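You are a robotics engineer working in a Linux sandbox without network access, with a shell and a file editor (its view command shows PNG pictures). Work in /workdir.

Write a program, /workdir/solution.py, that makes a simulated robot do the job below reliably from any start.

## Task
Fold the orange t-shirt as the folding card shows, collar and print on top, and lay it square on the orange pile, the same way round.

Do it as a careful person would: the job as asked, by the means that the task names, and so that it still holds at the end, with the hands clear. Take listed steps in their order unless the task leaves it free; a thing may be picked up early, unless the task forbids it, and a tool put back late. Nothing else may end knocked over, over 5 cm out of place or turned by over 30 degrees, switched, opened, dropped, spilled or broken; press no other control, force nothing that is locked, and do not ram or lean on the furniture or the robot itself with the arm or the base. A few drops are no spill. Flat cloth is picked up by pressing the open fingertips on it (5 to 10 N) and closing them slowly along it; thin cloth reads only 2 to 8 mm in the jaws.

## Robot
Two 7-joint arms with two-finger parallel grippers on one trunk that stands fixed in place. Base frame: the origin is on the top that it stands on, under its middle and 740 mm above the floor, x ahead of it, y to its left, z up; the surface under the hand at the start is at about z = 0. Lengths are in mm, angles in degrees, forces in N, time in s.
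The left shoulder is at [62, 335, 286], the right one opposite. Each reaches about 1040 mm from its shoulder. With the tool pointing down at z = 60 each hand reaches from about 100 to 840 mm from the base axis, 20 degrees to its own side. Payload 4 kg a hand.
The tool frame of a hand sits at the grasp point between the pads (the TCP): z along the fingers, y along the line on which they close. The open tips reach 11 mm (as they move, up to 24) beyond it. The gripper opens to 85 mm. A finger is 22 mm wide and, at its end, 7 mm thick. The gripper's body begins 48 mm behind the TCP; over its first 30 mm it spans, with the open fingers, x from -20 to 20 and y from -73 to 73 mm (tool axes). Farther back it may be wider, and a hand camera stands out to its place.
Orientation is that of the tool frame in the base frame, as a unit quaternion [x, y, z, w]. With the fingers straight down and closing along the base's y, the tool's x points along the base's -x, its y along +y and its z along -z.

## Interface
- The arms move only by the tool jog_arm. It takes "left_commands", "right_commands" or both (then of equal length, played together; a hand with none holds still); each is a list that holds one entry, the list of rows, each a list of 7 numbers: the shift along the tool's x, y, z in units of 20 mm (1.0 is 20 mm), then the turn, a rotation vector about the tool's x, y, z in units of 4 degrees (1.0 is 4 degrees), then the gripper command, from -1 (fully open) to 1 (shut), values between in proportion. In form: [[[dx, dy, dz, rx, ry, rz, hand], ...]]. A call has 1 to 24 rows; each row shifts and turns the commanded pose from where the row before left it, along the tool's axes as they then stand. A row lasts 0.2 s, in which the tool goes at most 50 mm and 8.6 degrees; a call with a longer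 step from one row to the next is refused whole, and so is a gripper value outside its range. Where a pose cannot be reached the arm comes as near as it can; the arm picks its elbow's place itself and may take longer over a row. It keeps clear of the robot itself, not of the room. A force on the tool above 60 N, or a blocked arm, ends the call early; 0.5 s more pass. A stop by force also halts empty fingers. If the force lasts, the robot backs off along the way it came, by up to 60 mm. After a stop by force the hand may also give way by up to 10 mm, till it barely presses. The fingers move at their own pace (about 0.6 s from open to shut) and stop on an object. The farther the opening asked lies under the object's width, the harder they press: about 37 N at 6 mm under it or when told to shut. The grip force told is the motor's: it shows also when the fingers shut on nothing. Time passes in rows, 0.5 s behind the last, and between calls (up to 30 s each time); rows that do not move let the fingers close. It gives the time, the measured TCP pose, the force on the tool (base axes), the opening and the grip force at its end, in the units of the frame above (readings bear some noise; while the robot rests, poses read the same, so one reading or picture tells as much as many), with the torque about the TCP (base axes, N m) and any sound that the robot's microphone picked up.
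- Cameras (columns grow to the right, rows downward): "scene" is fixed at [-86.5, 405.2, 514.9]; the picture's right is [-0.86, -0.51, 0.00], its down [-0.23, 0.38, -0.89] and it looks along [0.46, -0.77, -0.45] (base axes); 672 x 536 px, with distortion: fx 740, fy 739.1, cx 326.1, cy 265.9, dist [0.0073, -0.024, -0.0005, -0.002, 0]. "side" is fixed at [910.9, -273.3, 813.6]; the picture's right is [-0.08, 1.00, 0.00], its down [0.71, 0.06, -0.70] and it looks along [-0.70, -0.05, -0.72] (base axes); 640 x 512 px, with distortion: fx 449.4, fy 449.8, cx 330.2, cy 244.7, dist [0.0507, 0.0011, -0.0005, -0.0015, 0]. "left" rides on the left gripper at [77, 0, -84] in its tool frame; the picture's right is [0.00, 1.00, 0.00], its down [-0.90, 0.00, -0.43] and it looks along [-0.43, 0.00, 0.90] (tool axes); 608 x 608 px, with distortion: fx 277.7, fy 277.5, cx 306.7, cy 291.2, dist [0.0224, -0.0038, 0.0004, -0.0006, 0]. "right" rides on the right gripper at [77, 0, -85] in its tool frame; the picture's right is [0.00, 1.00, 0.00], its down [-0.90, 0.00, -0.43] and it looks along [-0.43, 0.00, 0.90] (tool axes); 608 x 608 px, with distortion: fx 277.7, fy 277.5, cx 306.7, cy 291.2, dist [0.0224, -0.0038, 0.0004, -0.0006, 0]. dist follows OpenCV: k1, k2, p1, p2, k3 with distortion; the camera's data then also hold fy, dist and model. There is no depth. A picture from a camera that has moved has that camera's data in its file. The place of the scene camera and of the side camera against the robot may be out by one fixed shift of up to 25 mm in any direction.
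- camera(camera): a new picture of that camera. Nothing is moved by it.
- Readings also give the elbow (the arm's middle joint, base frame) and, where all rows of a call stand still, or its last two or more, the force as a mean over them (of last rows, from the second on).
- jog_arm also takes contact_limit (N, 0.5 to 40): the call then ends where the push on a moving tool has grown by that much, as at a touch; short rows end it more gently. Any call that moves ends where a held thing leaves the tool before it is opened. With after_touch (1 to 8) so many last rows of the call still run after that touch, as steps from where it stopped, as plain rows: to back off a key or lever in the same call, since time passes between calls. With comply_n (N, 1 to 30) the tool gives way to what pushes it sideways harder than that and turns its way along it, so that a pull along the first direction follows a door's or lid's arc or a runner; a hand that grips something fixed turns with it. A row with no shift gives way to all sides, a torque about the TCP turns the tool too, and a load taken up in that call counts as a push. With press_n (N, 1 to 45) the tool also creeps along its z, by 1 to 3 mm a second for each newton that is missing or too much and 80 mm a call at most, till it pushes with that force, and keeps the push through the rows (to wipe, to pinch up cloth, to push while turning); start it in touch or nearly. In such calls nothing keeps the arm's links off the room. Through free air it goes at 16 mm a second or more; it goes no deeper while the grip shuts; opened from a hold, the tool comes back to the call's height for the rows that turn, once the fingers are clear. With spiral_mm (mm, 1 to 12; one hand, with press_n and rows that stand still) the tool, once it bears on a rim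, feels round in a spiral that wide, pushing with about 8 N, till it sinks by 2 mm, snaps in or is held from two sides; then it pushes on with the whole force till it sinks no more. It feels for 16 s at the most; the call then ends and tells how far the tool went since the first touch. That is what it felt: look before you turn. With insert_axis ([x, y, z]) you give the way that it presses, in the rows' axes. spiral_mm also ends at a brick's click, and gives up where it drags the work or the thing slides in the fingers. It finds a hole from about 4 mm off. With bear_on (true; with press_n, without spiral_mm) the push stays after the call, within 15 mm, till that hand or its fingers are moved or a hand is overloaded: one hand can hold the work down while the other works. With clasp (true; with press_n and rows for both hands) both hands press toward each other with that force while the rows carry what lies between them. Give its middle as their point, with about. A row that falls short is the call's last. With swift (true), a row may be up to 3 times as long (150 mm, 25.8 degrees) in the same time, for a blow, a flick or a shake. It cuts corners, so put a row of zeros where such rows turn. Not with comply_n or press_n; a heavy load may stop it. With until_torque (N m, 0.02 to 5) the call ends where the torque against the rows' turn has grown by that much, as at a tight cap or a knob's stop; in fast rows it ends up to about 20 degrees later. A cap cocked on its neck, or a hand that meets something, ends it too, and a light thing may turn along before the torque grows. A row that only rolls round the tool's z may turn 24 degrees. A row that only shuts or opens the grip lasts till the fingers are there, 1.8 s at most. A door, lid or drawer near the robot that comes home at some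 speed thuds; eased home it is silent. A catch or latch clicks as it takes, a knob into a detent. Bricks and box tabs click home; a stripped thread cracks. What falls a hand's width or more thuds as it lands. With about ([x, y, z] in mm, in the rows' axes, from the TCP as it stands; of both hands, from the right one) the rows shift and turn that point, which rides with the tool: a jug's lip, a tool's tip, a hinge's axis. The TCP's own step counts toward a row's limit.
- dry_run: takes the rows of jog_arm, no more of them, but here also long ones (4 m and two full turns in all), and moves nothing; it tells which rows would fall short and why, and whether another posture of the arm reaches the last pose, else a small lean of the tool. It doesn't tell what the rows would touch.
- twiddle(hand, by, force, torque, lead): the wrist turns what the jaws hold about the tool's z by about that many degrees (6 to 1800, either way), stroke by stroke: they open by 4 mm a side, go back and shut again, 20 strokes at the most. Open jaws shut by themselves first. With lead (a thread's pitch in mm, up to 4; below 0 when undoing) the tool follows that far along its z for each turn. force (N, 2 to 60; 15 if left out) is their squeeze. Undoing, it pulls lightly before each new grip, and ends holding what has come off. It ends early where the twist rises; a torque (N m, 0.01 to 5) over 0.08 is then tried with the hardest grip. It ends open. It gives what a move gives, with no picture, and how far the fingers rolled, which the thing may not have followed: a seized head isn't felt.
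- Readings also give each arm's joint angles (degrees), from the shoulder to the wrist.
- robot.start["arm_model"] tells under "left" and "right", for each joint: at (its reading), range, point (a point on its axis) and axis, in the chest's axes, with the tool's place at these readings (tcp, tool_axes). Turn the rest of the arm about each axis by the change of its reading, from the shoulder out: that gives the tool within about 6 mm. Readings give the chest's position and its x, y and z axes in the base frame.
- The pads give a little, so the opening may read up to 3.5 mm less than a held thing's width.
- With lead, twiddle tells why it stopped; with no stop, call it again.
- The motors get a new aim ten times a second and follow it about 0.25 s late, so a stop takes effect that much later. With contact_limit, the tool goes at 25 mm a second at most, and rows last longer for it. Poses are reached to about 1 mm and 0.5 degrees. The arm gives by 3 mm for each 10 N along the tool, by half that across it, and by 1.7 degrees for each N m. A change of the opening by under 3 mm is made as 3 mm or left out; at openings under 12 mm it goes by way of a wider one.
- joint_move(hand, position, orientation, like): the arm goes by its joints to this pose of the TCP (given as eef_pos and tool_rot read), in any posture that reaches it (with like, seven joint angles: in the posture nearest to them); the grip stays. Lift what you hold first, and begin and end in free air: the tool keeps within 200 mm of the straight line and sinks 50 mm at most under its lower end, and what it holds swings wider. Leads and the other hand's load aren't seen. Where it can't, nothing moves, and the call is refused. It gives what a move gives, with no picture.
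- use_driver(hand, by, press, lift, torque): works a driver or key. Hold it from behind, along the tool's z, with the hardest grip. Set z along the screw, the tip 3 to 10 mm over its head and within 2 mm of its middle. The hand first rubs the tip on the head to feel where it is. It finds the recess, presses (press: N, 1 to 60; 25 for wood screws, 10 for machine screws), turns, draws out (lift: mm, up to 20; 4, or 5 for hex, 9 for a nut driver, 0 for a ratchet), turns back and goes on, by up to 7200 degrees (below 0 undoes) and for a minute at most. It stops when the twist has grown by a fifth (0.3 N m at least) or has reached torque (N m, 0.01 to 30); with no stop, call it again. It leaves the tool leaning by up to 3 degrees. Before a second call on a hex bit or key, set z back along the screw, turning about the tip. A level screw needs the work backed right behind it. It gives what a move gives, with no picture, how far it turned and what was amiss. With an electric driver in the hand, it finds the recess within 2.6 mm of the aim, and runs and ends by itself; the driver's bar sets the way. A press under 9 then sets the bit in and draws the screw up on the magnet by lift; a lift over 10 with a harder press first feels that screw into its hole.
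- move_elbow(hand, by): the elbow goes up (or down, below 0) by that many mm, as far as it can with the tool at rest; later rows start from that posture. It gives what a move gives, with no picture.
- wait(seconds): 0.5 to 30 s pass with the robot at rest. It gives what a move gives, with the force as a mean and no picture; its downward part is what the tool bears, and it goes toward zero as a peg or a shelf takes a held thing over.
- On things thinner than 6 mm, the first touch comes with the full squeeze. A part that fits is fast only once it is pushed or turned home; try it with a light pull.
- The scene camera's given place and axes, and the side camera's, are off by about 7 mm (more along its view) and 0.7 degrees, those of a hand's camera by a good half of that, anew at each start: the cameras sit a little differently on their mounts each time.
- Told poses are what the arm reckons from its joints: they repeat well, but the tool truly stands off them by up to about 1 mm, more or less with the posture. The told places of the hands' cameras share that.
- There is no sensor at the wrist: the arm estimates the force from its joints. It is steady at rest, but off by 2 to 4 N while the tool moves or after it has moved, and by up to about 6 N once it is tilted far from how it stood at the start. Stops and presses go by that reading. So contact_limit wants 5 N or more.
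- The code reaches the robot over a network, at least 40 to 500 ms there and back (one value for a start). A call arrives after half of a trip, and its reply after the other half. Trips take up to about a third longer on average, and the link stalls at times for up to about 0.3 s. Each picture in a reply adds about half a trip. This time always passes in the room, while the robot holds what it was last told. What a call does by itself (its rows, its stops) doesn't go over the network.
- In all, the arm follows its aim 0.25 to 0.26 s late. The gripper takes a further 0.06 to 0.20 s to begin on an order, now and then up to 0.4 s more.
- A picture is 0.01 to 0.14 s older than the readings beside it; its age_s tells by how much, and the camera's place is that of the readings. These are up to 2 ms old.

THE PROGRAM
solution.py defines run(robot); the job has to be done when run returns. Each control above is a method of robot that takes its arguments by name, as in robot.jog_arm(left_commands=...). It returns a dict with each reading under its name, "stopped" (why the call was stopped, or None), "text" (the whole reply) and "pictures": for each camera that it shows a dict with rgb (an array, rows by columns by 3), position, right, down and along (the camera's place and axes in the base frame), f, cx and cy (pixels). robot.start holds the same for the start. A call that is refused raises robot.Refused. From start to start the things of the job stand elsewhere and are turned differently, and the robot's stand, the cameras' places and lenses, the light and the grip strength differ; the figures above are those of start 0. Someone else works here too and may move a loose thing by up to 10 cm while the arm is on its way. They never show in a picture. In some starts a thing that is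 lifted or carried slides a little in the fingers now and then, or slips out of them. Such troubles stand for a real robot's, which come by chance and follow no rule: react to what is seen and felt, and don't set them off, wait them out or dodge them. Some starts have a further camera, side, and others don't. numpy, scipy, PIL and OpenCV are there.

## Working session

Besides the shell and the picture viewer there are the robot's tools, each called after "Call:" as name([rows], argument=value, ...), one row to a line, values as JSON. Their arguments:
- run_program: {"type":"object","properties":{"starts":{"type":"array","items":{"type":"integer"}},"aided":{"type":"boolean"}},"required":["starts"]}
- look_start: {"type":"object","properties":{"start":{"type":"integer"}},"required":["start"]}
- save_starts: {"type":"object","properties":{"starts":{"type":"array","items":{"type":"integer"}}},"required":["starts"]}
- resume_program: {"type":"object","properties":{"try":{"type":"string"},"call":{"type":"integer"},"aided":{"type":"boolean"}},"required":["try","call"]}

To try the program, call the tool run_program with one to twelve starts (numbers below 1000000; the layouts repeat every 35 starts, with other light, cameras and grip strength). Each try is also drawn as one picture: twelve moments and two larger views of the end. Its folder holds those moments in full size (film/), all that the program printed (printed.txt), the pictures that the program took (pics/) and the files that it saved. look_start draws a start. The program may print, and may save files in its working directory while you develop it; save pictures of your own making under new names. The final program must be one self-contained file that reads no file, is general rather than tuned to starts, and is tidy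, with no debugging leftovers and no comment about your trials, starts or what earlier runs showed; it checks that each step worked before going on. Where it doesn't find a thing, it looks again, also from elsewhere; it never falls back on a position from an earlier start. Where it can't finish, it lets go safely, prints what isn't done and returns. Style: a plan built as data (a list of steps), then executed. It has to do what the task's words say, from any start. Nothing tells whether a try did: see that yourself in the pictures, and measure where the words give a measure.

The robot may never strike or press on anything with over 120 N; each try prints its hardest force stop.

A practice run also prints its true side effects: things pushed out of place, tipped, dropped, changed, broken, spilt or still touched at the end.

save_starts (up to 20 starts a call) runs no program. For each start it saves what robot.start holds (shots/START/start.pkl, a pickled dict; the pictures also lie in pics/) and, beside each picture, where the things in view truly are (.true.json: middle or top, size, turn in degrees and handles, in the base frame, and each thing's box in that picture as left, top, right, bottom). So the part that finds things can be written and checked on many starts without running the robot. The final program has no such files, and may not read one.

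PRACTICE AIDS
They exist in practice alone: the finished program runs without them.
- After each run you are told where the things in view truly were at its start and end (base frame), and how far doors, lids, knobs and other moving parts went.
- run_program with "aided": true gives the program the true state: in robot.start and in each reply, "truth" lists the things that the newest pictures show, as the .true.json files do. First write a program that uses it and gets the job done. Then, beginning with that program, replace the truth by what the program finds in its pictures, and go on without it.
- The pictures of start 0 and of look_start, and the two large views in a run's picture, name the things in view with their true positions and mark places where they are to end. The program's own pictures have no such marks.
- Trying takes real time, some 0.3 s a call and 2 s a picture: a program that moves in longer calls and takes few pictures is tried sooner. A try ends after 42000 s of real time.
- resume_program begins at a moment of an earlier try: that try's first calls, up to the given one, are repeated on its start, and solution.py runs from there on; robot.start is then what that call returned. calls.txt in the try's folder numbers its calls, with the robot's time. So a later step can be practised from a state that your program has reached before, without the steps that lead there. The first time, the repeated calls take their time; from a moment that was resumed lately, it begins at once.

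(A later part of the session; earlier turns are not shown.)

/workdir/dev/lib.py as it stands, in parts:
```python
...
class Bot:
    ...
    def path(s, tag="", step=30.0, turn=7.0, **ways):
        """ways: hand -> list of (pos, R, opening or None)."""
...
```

View /workdir/view/b.png

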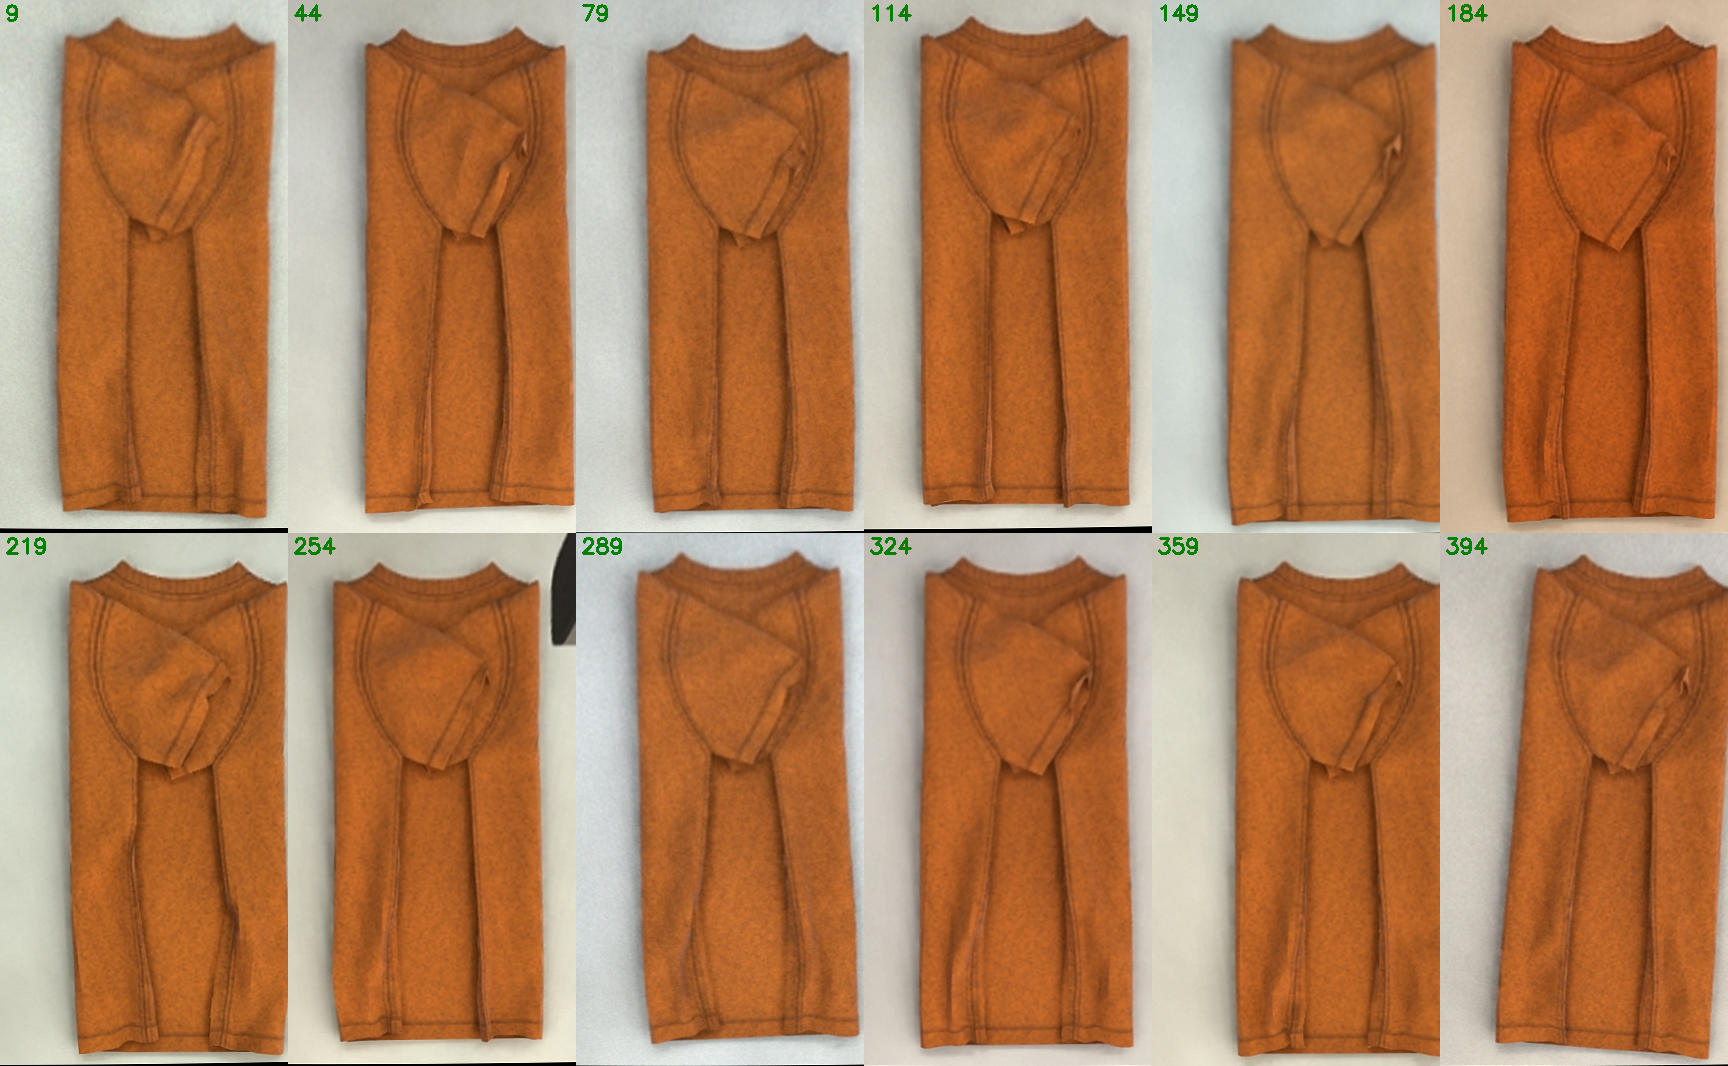

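View /workdir/view/a.png

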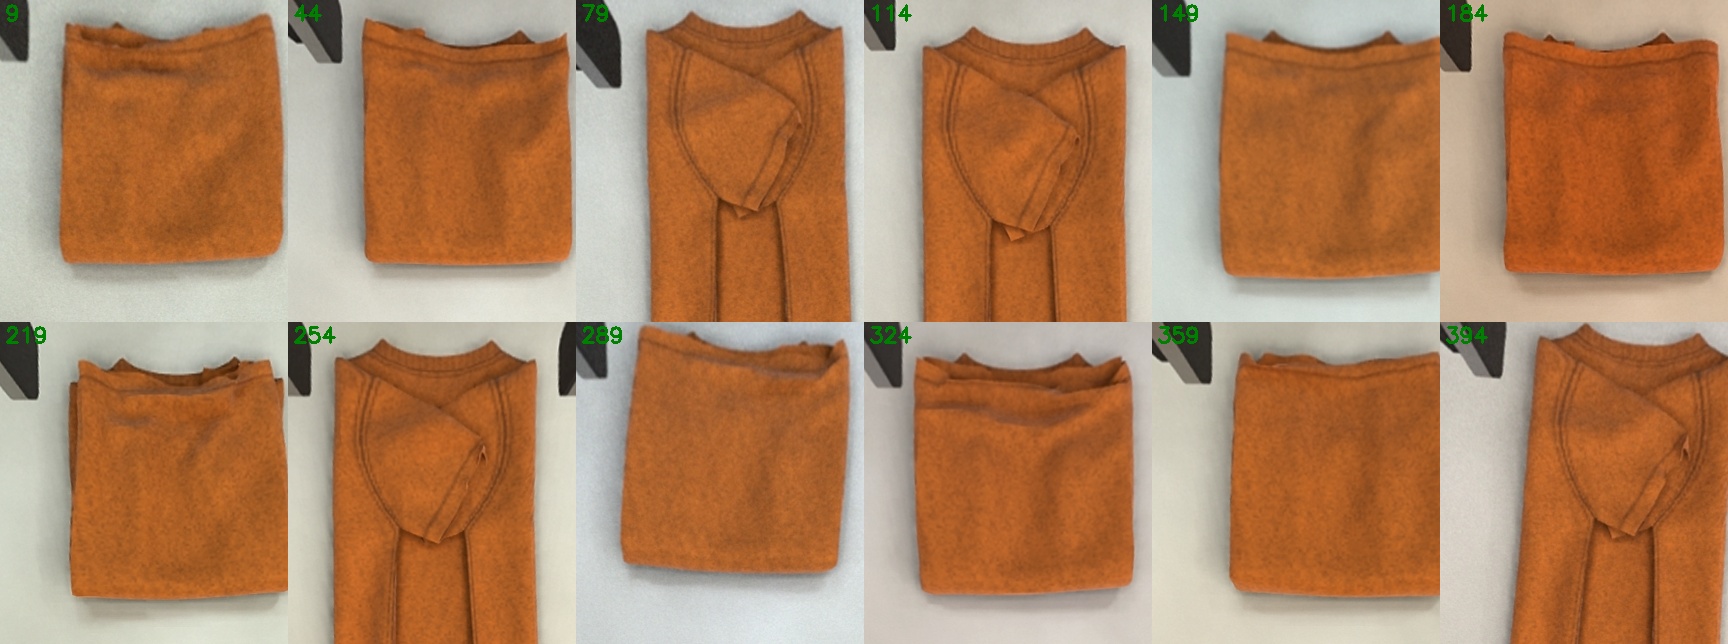

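```bash
cd /workdir; for s in 79 114 254 394 219; do echo == $s; grep '^\[1[56]\]\|^\[19\]' runs/010_start$s/log.txt | sed 's/F\[[^]]*\]//g; s/jog_arm//; s/stop=None//' | cut -c1-330; done; for s in 9 44 149 184 219 289 324 359; do echo == $s $(head -1 runs/010_start$s/log.txt); grep -A1 '^\[29\]\|^\[32\]' runs/010_start$s/log.txt | sed 's/F\[[^]]*\]//g; s/jog_arm//; s/stop=None//; s/| l.*| r/r/;s/j\[.*//' | cut -c1-200 | grep -v '^--'; done; ls runs/010_start9/pics | grep png | tr '\n' ' '
```

```text
== 79
[15]  over (13.3s) t=49.3  | l [211.4  74.5  24.4]  o48.4 g0.5 j[  83   34   26  137  -48   14 -102] | r [205.7 -53.6  24.9]  o48.4 g0.0 j[107  46  58 135 -70  35 -87]
[16]  close (245.9s) t=56.5  | l [229.8  73.7  26.3]  o6.4 g20.7 j[  87   34   26  140  -51    4 -103] | r [224.8 -53.6  26.1]  o7.2 g13.7 j[110  46  58 137 -74  28 -86]
[19]  fold (30.5s) t=58.0 stop=stopped in row 1 (right hand): the arm was blocked (forearm on the rob | l [230.5  73.9  27.5]  o6.4 g21.2 j[  87   34   26  140  -51    5 -102] | r [225.2 -54.1  27.3]  o6.7 g12.2 j[110  46  58 136 -74  28 -87]
== 114
[15]  over (3.3s) t=50.7  right hand out of reach, approached as far as the arm can: row 2 (row 2: the arm would meet the robot's body; short by 9.0 mm and 0.0 degrees) | l [256.5 121.4 148.1]  o62.4 g0.0 j[112  39  96 132 -46  59 -76] | r [254.  -67.2 154.7]  o62.0 g0.0 j[ 99  86 130 124 -62 118 -59]
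[16]  close (1.2s) t=51.9 stop=stopped in row 2 (right hand): the arm was blocked (upper arm on the r | l [247.1 116.9 147.9]  o38.4 g0.0 j[115  39  97 133 -46  59 -78] | r [250.7 -64.5 156.4]  o38.0 g0.0 j[100  86 131 124 -62 118 -60]
[19]  fold (2.3s) t=54.3  right hand out of reach, approached as far as the arm can: row 1 (row 1: the arm would meet the robot's body; short by 34.0 mm and 4.0 degrees) | l [243.8 109.3 119.5]  o0.0 g21.2 j[116  42  93 136 -54  53 -76] | r [250.6 -64.2 156.7]  o0.0 g22.4 j[100  86 131 124 -62 118 -60]
== 254
[15]  over (16.2s) t=50.9  | l [204.4  97.7  27. ]  o38.5 g0.1 j[  75   31   15  142  -34    5 -116] | r [197.9 -29.5  27.3]  o37.4 g0.0 j[109  45  56 132 -65  34 -96]
[16]  close (56.8s) t=52.7 stop=stopped in row 6 (right hand): the arm was blocked (forearm on the rob | l [212.8  97.6  27.6]  o6.5 g4.4 j[  82   32   20  144  -36    0 -118] | r [213.5 -29.2  28.9]  o5.8 g2.8 j[111  46  57 133 -67  30 -97]
[19]  fold (25.7s) t=54.1 stop=stopped in row 1 (right hand): the arm was blocked (forearm on the rob | l [212.6  97.5  28.2]  o6.5 g4.5 j[  83   32   20  144  -36    0 -118] | r [213.7 -29.1  29.4]  o5.8 g2.3 j[111  46  57 133 -67  30 -97]
== 394
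[15]  over (14.6s) t=50.2  | l [213.5  94.3  26.5]  o38.5 g0.2 j[  73   32   15  141  -30    5 -114] | r [197.2 -32.3  25.7]  o38.2 g0.1 j[ 110   46   57  132  -64   35 -102]
[16]  close (51.8s) t=51.9 stop=stopped in row 6 (right hand): the arm was blocked (forearm on the rob | l [218.6  94.3  27.7]  o8.6 g2.4 j[  76   32   15  143  -32    0 -114] | r [208.3 -33.9  28.5]  o6.8 g1.4 j[ 111   46   57  132  -65   32 -103]
[19]  fold (27.0s) t=53.2 stop=stopped in row 1 (right hand): the arm was blocked (arm near the robot | l [220.2  93.9  29.7]  o3.6 g21.7 j[  77   31   16  143  -32    0 -114] | r [208.6 -33.6  29.8]  o3.6 g21.4 j[ 111   46   58  132  -65   32 -103]
== 219
[15]  over (14.2s) t=48.1  | l [209.4  77.4  24.7]  o48.0 g0.2 j[ 83  34  26 138 -51  13 -99] | r [204.  -50.6  25.1]  o48.8 g0.1 j[107  46  58 135 -69  36 -88]
[16]  close (70.7s) t=50.2 stop=stopped in row 7 (right hand): the arm was blocked (forearm on the rob | l [226.4  76.4  27. ]  o3.5 g33.1 j[ 87  34  26 140 -53   4 -99] | r [226.2 -50.2  29.7]  o4.8 g20.3 j[110  46  59 136 -73  30 -89]
[19]  fold (129.6s) t=54.3  | l [591.5  59.3  41.1]  o3.5 g32.9 j[ 43  57  32  73 -31  59 -94] | r [583.8 -66.   40.5]  o4.8 g20.0 j[ 53  63  56  75 -53  68 -85]
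== 9 0 (30, 6, 6) ('side', 45, 8, 8)
[29]  close (109.7s) t=67.4  r [531.2  66.8  32.9]  o8.4 g23.2 
   TRUTH own [[444, -59, 4], [432, 16, 6], [358, -59, 13], [349, 33, 4]] corners [[426, 64, 29], [242, 72, 18], [242, -116, 17], [449, -105, 23]] neck [437, -23, 2] top 46.0 open 0.26 {'centre': [530.
[32]  lift (99.6s) t=70.2  r [524.  -73.2 211.9]  o8.0 g22.9 
   TRUTH own [[445, -94, 2], [404, -77, 142], [353, -108, 87], [347, -103, 175]] corners [[443, -117, 22], [402, -27, 139], [263, -48, 187], [264, -158, 38]] neck [425, -69, 109] top 224.0 open 0.13 {
== 44 1 (30, 3, 3) ('side', 45, 8, 22)
[29]  close (100.8s) t=78.8  r [534.9  56.   29.3]  o9.7 g24.1 
   TRUTH own [[430, -61, 5], [431, 8, 13], [341, -85, 14], [353, 16, 3]] corners [[432, 45, 31], [246, 62, 13], [227, -123, 8], [428, -121, 25]] neck [434, -31, 2] top 45.0 open 0.25 {'centre': [525.0
[32]  lift (82.7s) t=82.6  r [527.9 -86.1 208.5]  o9.2 g22.9 
   TRUTH own [[428, -121, 2], [418, -98, 154], [335, -125, 76], [352, -116, 177]] corners [[421, -160, 35], [421, -59, 149], [257, -66, 184], [246, -164, 48]] neck [427, -102, 115] top 225.0 open 0.11
== 149 4 (30, 6, 6) ('side', 45, 3, 3)
[29]  close (132.2s) t=78.1  r [530.1  52.1  34.6]  o8.4 g21.8 
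   TRUTH own [[429, -77, 7], [428, 8, 6], [339, -88, 14], [347, 21, 2]] corners [[418, 60, 24], [240, 64, 22], [226, -121, 24], [427, -133, 20]] neck [431, -29, 2] top 40.0 open 0.26 {'centre': [520.0
[32]  lift (84.2s) t=82.2  r [521.6 -83.9 209.8]  o7.6 g20.8 
   TRUTH own [[417, -104, 2], [418, -124, 148], [335, -128, 67], [344, -110, 169]] corners [[430, -69, 61], [263, -54, 181], [232, -160, 43], [421, -138, 21]] neck [418, -106, 103] top 214.0 open 0.12
== 184 5 (30, 3, 3) ('side', 30, 14, 14)
[29]  close (220.7s) t=83.7  r [529.6  80.9  29.7]  o8.2 g12.1 
   TRUTH own [[428, -53, 5], [432, 21, 7], [337, -74, 12], [345, 28, 3]] corners [[423, 68, 30], [231, 71, 18], [225, -117, 10], [424, -116, 19]] neck [429, -18, 2] top 34.0 open 0.27 {'centre': [520.
[32]  lift (37.4s) t=87.0  r [521.3 -74.  224.6]  o7.3 g7.5 
   TRUTH own [[434, -126, 2], [411, -80, 153], [331, -107, 72], [334, -78, 46]] corners [[410, -43, 155], [256, -49, 194], [251, -136, 28], [419, -163, 18]] neck [415, -78, 111] top 223.0 open 0.13 {'
== 219 6 (36, 5, 12) ('fold', 45, 8, 8)
[29]  close (98.8s) t=75.4  r [458.6  -1.8  30.3]  o6.0 g27.0 
   TRUTH own [[426, -62, 5], [420, -3, 4], [344, -71, 13], [342, 18, 5]] corners [[417, 67, 7], [221, 45, 30], [223, -115, 25], [420, -125, 4]] neck [427, -33, 2] top 38.0 open 0.26 {'centre': [519.0,
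[32]  lift (99.9s) t=78.6  r [627.7 -10.9 247.5]  o6.0 g26.5 
   TRUTH own [[436, -63, 42], [436, -20, 50], [439, -61, 126], [433, -1, 125]] corners [[481, 10, 54], [385, 38, 221], [380, -107, 212], [459, -101, 70]] neck [368, -36, 49] top 254.0 open 0.1 {'centr
== 289 8 (30, 6, 6) ('fold', 32, 10, 25)
[29]  close (140.0s) t=83.4  r [459.5  25.6  26.2]  o8.1 g21.1 
   TRUTH own [[439, -66, 5], [444, 17, 6], [349, -71, 11], [355, 37, 9]] corners [[446, 69, 21], [239, 76, 14], [234, -92, 5], [432, -110, 24]] neck [440, -26, 2] top 34.0 open 0.27 {'centre': [533.0,
[32]  lift (95.9s) t=88.3  right hand out of reach, approached as far as the arm can: row 13 (row 13: joint 4 at its end (1 is at the shoulder); short by 11.0 mm and 0.0 degrees r [645.2  20.2 248.6] 
   TRUTH own [[453, -64, 15], [473, 20, 40], [426, -34, 133], [443, 26, 129]] corners [[485, 61, 57], [404, 71, 223], [413, -87, 224], [458, -79, 160]] neck [482, -18, 46] top 247.0 open 0.09 {'centre
== 324 9 (30, 3, 3) ('collar', 55, 5, 5)
[29]  close (88.9s) t=81.2  r [588.   23.3  30. ]  o5.9 g19.6 
   TRUTH own [[418, -34, 17], [416, 25, 34], [343, -63, 12], [345, 41, 11]] corners [[434, -76, 22], [427, 70, 36], [229, 86, 10], [235, -102, 13]] neck [389, -4, 5] top 44.0 open 0.25 {'centre': [524
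[32]  lift (76.5s) t=85.0  r [424.4  29.8 236.3]  o5.7 g18.5 
   TRUTH own [[256, -22, 207], [258, 10, 237], [215, -61, 165], [227, 38, 162]] corners [[287, 41, 228], [196, 84, 72], [177, -96, 72], [261, -84, 198]] neck [226, -5, 212] top 240.0 open 0.12 {'centr
== 359 10 (36, 5, 12) ('collar', 55, 5, 15)
[29]  close (204.1s) t=80.1  r [579.3 -16.8  27.5]  o8.8 g11.0 
   TRUTH own [[397, -60, 1], [419, -18, 4], [336, -88, 14], [340, 11, 8]] corners [[439, 33, 8], [230, 58, 9], [225, -130, 14], [409, -127, 11]] neck [377, -43, 6] top 33.0 open 0.25 {'centre': [517.0
[32]  lift (56.4s) t=83.0  r [415.   -9.  237.2]  o8.1 g8.9 
   TRUTH own [[235, -60, 201], [253, -49, 205], [200, -88, 175], [225, 6, 169]] corners [[284, 5, 198], [191, 53, 78], [162, -128, 88], [244, -126, 205]] neck [218, -43, 215] top 237.0 open 0.12 {'cen
000_left.png 000_right.png 000_scene.png 000_side.png 016_right.png 023_left.png 024_right.png 026_left.png 027_right.png 034_right.png 039_right.png 040_left.png 043_right.png 044_left.png 045_scene.png 046_side.png 
```

```bash
cd /workdir; cat > dev/last.py <<'E'
import sys, glob, cv2, numpy as np, os
# usage: last.py run cols size starts(comma) cam:index ...   picture crops round the orange
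run=sys.argv[1]; cols=int(sys.argv[2]); sz=int(sys.argv[3]); ims=[]
for s in sys.argv[4].split(','):
    for spec in sys.argv[5:]:
        c,i,*z=spec.split(':'); fs=sorted(glob.glob(f'runs/{run}_start{s}/pics/*_{c}.png'))
        try: f=fs[int(i)]
        except IndexError: ims.append(np.zeros((sz,sz,3),np.uint8)); continue
        im=cv2.imread(f)
        if z:
            r=int(z[0])//2
            if len(z)>1: x,y=int(z[1]),int(z[2])
            else:
                h=cv2.cvtColor(im,cv2.COLOR_BGR2HSV); m=(h[...,0]<20)&(h[...,1]>150)&(h[...,2]>40)
                n,lab,st,cen=cv2.connectedComponentsWithStats(m.astype(np.uint8))
                x,y=cen[1+np.argmax(st[1:,4])].astype(int) if n>1 else (300,300)
            x=np.clip(x,r,im.shape[1]-r); y=np.clip(y,r,im.shape[0]-r); im=im[y-r:y+r,x-r:x+r]
        im=(255*(im/255.)**0.85).astype(np.uint8)
        k=sz/max(im.shape[:2]); im=cv2.resize(im,None,fx=k,fy=k,interpolation=cv2.INTER_AREA if k<1 else cv2.INTER_CUBIC)
        o=np.zeros((sz,sz,3),np.uint8); o[:im.shape[0],:im.shape[1]]=im[:sz,:sz]
        cv2.putText(o,s+' '+os.path.basename(f)[:-4],(5,18),0,0.55,(0,255,0),2); ims.append(o)
while len(ims)%cols: ims.append(np.zeros_like(ims[0]))
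cv2.imwrite('view/a.png',np.vstack([np.hstack(ims[i:i+cols]) for i in range(0,len(ims),cols)]))
E
python3 dev/last.py 010 6 320 9,44,149,184,219,289,324,359 right:-2:260:306:300 right:-1:300:306:280 side:-1:300
```

```text
(no output)
```

View /workdir/view/a.png

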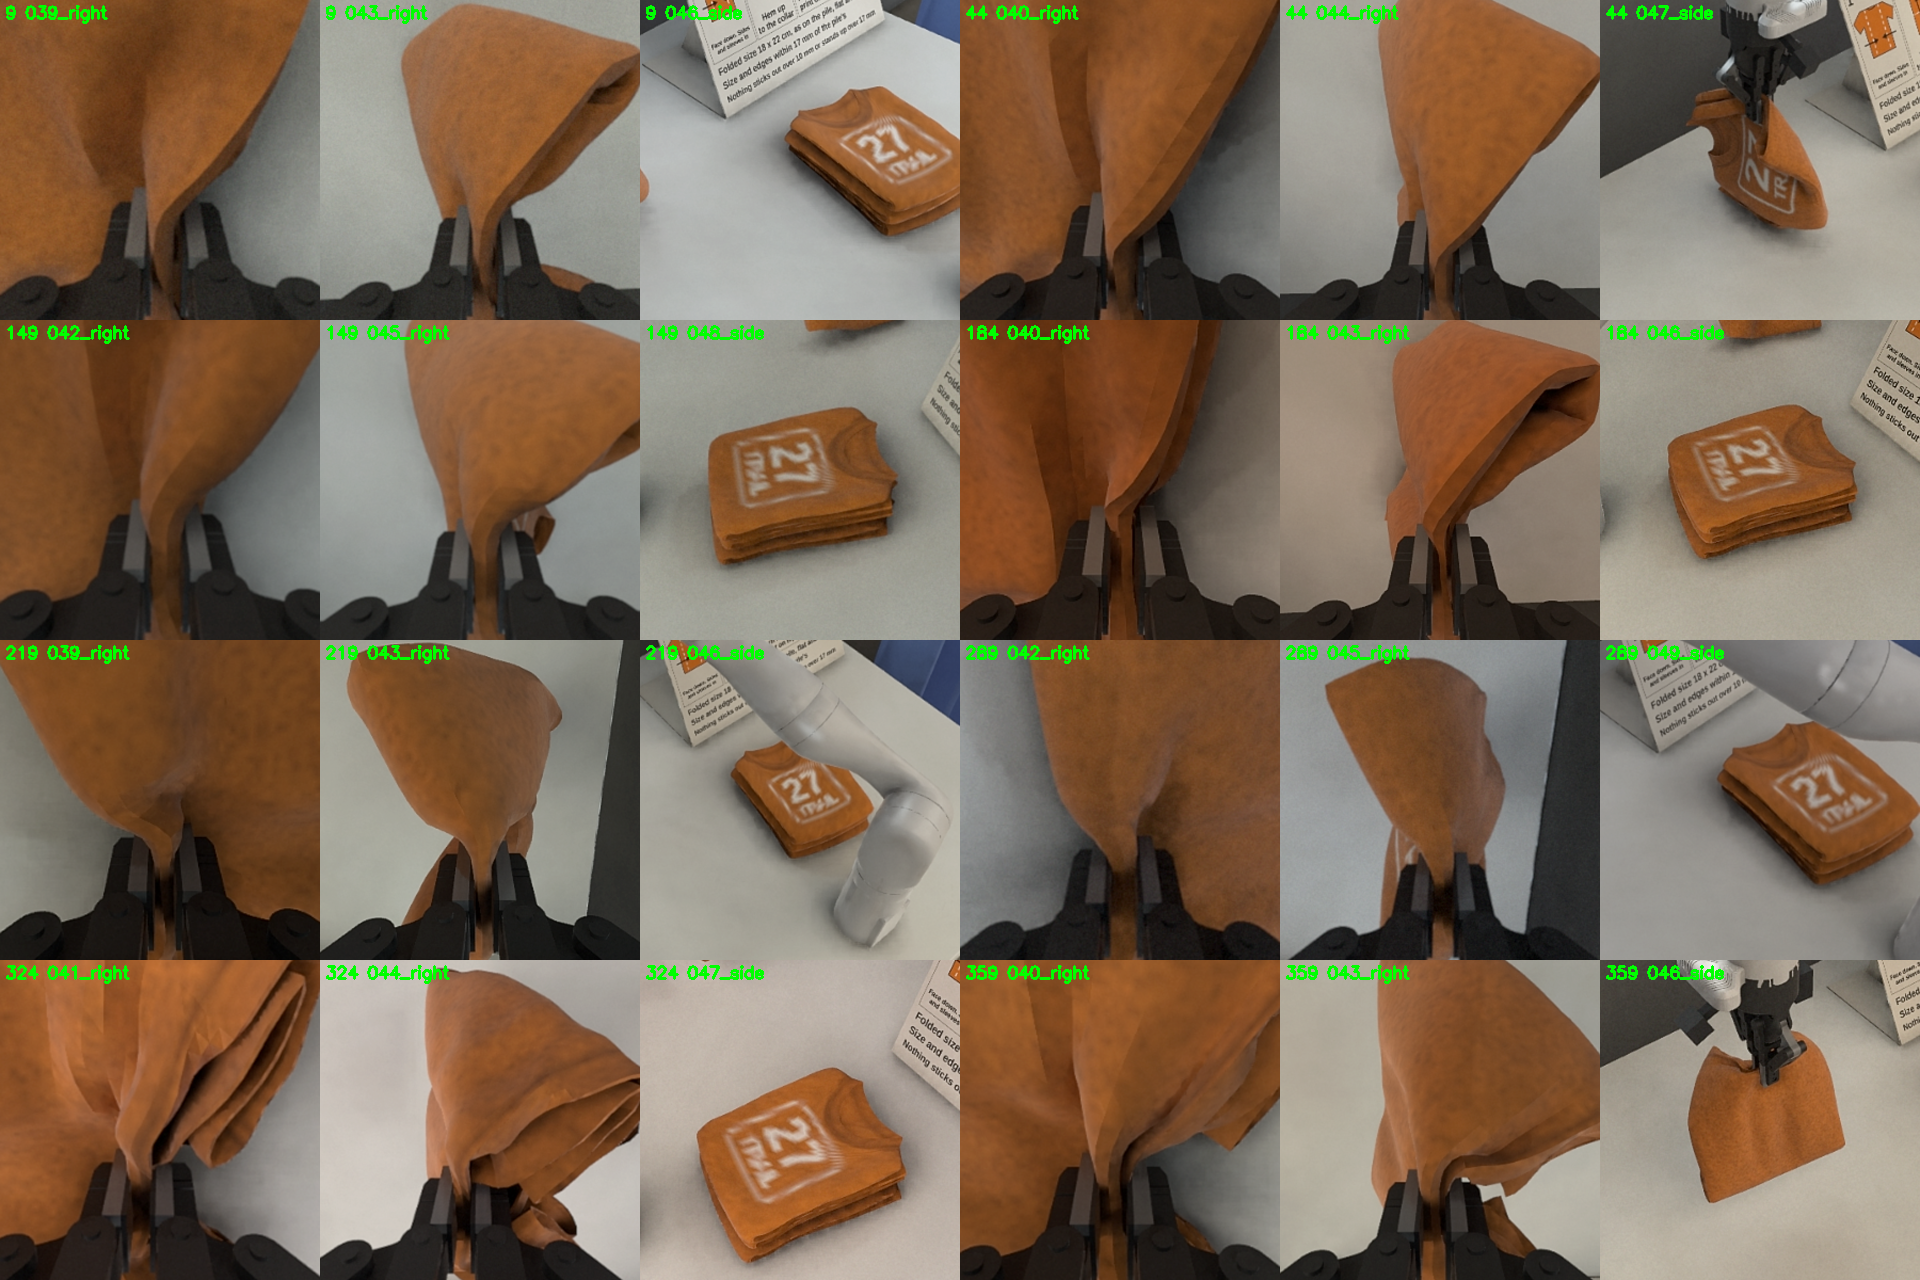

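```bash
cd /workdir; ls; ls dev runs | head -100; cat dev/lib.py; nproc; free -g
```

```text
dev
pics
runs
shots
solution.py
start0
view
dev:
crop.py
e1.py
e2.py
e3.py
e4.py
e5.py
geo.py
last.py
lib.py
list.py
map.py
mk.py
o1.py
pics.py
sheet.py
tops.py

runs:
002_start1
004_start17
005_start9
007_start114
007_start44
007_start79
007_start9
009_start114
009_start149
009_start184
009_start219
009_start254
009_start289
009_start324
009_start359
009_start394
009_start44
009_start79
009_start9
010_start114
010_start149
010_start184
010_start219
010_start254
010_start289
010_start324
010_start359
010_start394
010_start44
010_start79
010_start9
import time, pickle
import numpy as np, cv2
from scipy.spatial.transform import Rotation as Rot, Slerp

_LOG = open("log.txt", "w", buffering=1)
def note(*a): print(*a, file=_LOG)
R0 = np.diag([-1.0, 1.0, -1.0])
UP = np.array([0, 0, 1.0])
HANDS = ("left", "right")

def unit(v):
    v = np.asarray(v, float); return v / np.linalg.norm(v)
def heading(deg):
    return np.array([np.cos(np.radians(deg)), np.sin(np.radians(deg)), 0.0])
def tool(yaw, lean=0.0, toward=0.0):
    """Tool pointing down, turned by yaw, its body leaning by lean degrees toward the heading."""
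    R = Rot.from_euler("z", yaw, degrees=True).as_matrix() @ R0
    return Rot.from_rotvec(np.radians(lean) * np.cross(UP, heading(toward))).as_matrix() @ R
def grip_of(mm):
    return float(np.clip(1 - 2 * mm / 85.0, -1, 1))

class Bot:
    def __init__(s, robot):
        s.r = robot; s.last = robot.start; s.n = 0
        s.open = {h: (85.0 if s.last[h + "_opening"] > 83 else s.last[h + "_opening"]) for h in HANDS}
        for h in HANDS:
            if s.last[h + "_finger_force"] > 5: s.open[h] = 0.0
    def pos(s, h): return np.array(s.last[h + "_eef_pos"], float)
    def rot(s, h): return Rot.from_quat(s.last[h + "_tool_rot"]).as_matrix()
    def force(s, h): return np.array(s.last[h + "_force"], float)
    def log(s, tag):
        L = s.last
        note(f"[{s.n}] {tag} t={L['t']:.1f} stop={str(L['stopped'])[:70]}", *[l[:150] for l in L['text'].splitlines() if 'reach' in l or 'clear' in l], *[f"| {h[0]} {np.round(s.pos(h),1)} F{np.round(s.force(h),1)} o{L[h+'_opening']} g{L[h+'_finger_force']} j{np.round(L[h+'_joint angles']).astype(int)}" for h in HANDS])
    def call(s, name, tag="", **kw):
        t0 = time.time()
        r = getattr(s.r, name)(**kw); s.n += 1
        if "left_eef_pos" in r: s.last = r
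        s.log(f"{name} {tag} ({time.time()-t0:.1f}s)")
        return r
    def rows(s, p, R, poses):
        out = []
        for q, Q, o in poses:
            d = R.T @ (q - p) / 20.0
            w = np.degrees(Rot.from_matrix(R.T @ Q).as_rotvec()) / 4.0
            out.append([*map(float, d), *map(float, w), grip_of(o)])
            p, R = q, Q
        return out
    def path(s, tag="", step=30.0, turn=7.0, **ways):
        """ways: hand -> list of (pos, R, opening or None)."""
        opts = {k: ways.pop(k) for k in list(ways) if k not in HANDS}
        cur = {h: (s.pos(h), s.rot(h), s.open[h]) for h in ways}
        start = dict(cur)
        dense = {h: [] for h in ways}
        for i in range(len(next(iter(ways.values())))):
            tg = {}
            n = 1
            for h in ways:
                p, R, o = cur[h]; w = ways[h][i]
                q = p if w[0] is None else np.asarray(w[0], float)
                Q = R if len(w) < 2 or w[1] is None else w[1]
                oo = o if len(w) < 3 or w[2] is None else w[2]
                rv = Rot.from_matrix(R.T @ Q).as_rotvec()
                n = max(n, int(np.ceil(np.linalg.norm(q - p) / step)), int(np.ceil(np.degrees(np.linalg.norm(rv)) / turn)))
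                tg[h] = (q, Q, oo, rv)
            for h in ways:
                p, R, o = cur[h]; q, Q, oo, rv = tg[h]
                for k in range(1, n + 1):
                    f = k / n
                    dense[h].append((p + f * (q - p), R @ Rot.from_rotvec(f * rv).as_matrix(), o + f * (oo - o)))
                cur[h] = (q, Q, oo)
        rows = {h: s.rows(start[h][0], start[h][1], dense[h]) for h in ways}
        N = len(next(iter(rows.values())))
        for a in range(0, N, 24):
            r = s.call("jog_arm", tag, **{h + "_commands": [rows[h][a:a + 24]] for h in ways}, **opts)
            for h in ways: s.open[h] = dense[h][min(a + 24, N) - 1][2]
            if r["stopped"]: break
        return r
    def snap(s, cam, name=None):
        r = s.r.camera(camera=cam); s.n += 1
        p = r["pictures"][cam]
        if name: pickle.dump(p, open(name + ".pkl", "wb"))
        s.truth = r.get("truth")
        return p

def shirt_truth(truth):
    T = truth["things"] if isinstance(truth, dict) else truth
    return [t for t in T if "neck" in t][0]
def shirt_frame(truth):
    sh = shirt_truth(truth)
    oc = np.array(sh["own_corners"]); hem = (oc[0] + oc[1]) / 2; v = np.array(sh["neck"]) - hem
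    yaw = np.degrees(np.arctan2(v[1], v[0])); hem[2] = 0
    return hem, yaw

CAM_POS = np.array([77.0, 0, -84.5]); CAM_AX = np.array([[0, 1, 0], [-0.902, 0, -0.431], [-0.431, 0, 0.902]]).T
def view_pose(eye, target, up=UP, aim=15.0):
    """Tool pose whose camera at eye sees the target aim degrees above the picture's middle (picture's up = up)."""
    a = unit(np.asarray(target, float) - eye); r = unit(np.cross(a, up)); d = np.cross(a, r)
    C = np.stack([r, d, a], 1) @ Rot.from_euler("x", -aim, degrees=True).as_matrix()
    U, _, V = np.linalg.svd(CAM_AX); R = C @ (U @ V).T
    return np.asarray(eye, float) - R @ CAM_POS, R

def tip_len(o):
    return 24.3 - 57.15 * (1 - np.sqrt(1 - ((o / 2 - 5.7) / 57.15) ** 2))
def turn(axis, deg):
    return Rot.from_rotvec(np.radians(deg) * unit(axis)).as_matrix()
def at_tip(p, R, o):
    """Waypoint with the fingertips' middle over p and their lowest corner at p's height."""
    low = 11 * abs(R[2, 0]) + (o / 2 + 7) * abs(R[2, 1])
    return (np.asarray(p, float) + low * UP - tip_len(o) * R[:, 2], R, o)
def brief(b):
    sh = shirt_truth(b.last["truth"])
    hem, yaw = b.frame
    f = lambda p: [int(round((np.array(p) - hem) @ a)) for a in (heading(yaw), heading(yaw + 90), UP)]
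    note("   TRUTH own", [f(p) for p in sh["own_corners"]], "corners", [f(p) for p in sh["corners"]], "neck", f(sh["neck"]), "top", sh["top_z"], "open", sh["lies_open"], {k: v for k, v in sh.items() if k not in ("own_corners", "corners", "neck", "top_z", "lies_open", "name")})

def corners(b, yaw):
    """truth outline corners: near-left, near-right, far-left, far-right"""
    C = np.array(shirt_truth(b.last["truth"])["corners"]); C[:, 2] = 0
    C = C[np.argsort(C @ heading(yaw))]; v = heading(yaw + 90)
    return [*sorted(C[:2], key=lambda p: -p @ v), *sorted(C[2:], key=lambda p: -p @ v)]
def spin(b, **yaws):
    """roll about z by given degrees (counter-clockwise from above)"""
    n = max(int(np.ceil(abs(a) / 23)) for a in yaws.values())
    b.call("jog_arm", "spin", **{h + "_commands": [[[0, 0, 0, 0, 0, -a / n / 4, grip_of(b.open[h])]] * n] for h, a in yaws.items()})
def pinch(b, G, n=4, force=7):
    """G: hand -> dict(p inner finger place on the table, out unit, R upright, gap opening, roll0, roll1, end)"""
    def pose(g, f, z):
        o = g["o"] + (g.get("end", 3) - g["o"]) * f; r = g["roll"] + (g.get("roll1", g["roll"]) - g["roll"]) * f
        R = turn(np.cross(UP, g["out"]), r) @ g["R"]
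        w = at_tip(g["p"] + g["out"] * o / 2 * np.cos(np.radians(r)) + z * UP, R, o)
        return w
    b.path("over", step=45, **{h: [pose(g, 0, 70), pose(g, 0, 25), pose(g, 0, g.get("z", 1.0))] for h, g in G.items()})
    ways = {}
    for h, g in G.items():
        d = b.pos(h) - pose(g, 0, 0)[0]; d[:2] = 0
        w = [pose(g, f, 0) for f in (0, 0, *np.arange(1, n + 1) / n)]
        ways[h] = [(p + d, R, o) for p, R, o in w] + [(None, None, 0), (None, None, 0)]
    b.path("close", press_n=force, turn=8.5, **ways)
def fold(b, G, n=10, rise=0.85, low=10, lean=0):
    ways = {h: [] for h in G}
    for t in np.linspace(0, np.pi, n + 1)[1:]:
        for h, g in G.items():
            x, z = np.cos(t), np.sin(t); k = (abs(x) ** 1.5 + z ** 1.5) ** (1 / 1.5); f = t / np.pi
            L = np.linalg.norm(g["to"] - g["p"]) / 2
            r0 = g.get("roll1", g["roll"])
            R = turn(np.cross(UP, g["out"]), r0 * (1 - f) - lean * f) @ g["R"]
            ways[h].append(at_tip(g["p"] + (g["to"] - g["p"]) * (1 - x / k) / 2 + UP * (2 + (low - 2) * f + rise * L * z / k), R, 0))
    b.path("fold", step=48, turn=8.5, **ways)
def release(b, G, dz=0, o=20, length=40):
    w = {}
    for h, g in G.items():
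        p, R = b.pos(h), b.rot(h); e = -g["out"]
        q = p + e * (o / 2 - 2) + dz * UP
        w[h] = [(q, R, o), (q, R, o), (q + e * length / 2, R, o), (q + e * length, R, o), (q + e * (length + 8) + UP * 30, R, o), (q + e * (length + 8) + UP * 75, R, o)]
    b.path("release", step=48, **w)
2
               total        used        free      shared  buff/cache   available
Mem:               3           0           3           0           0           3
Swap:              0           0           0
```

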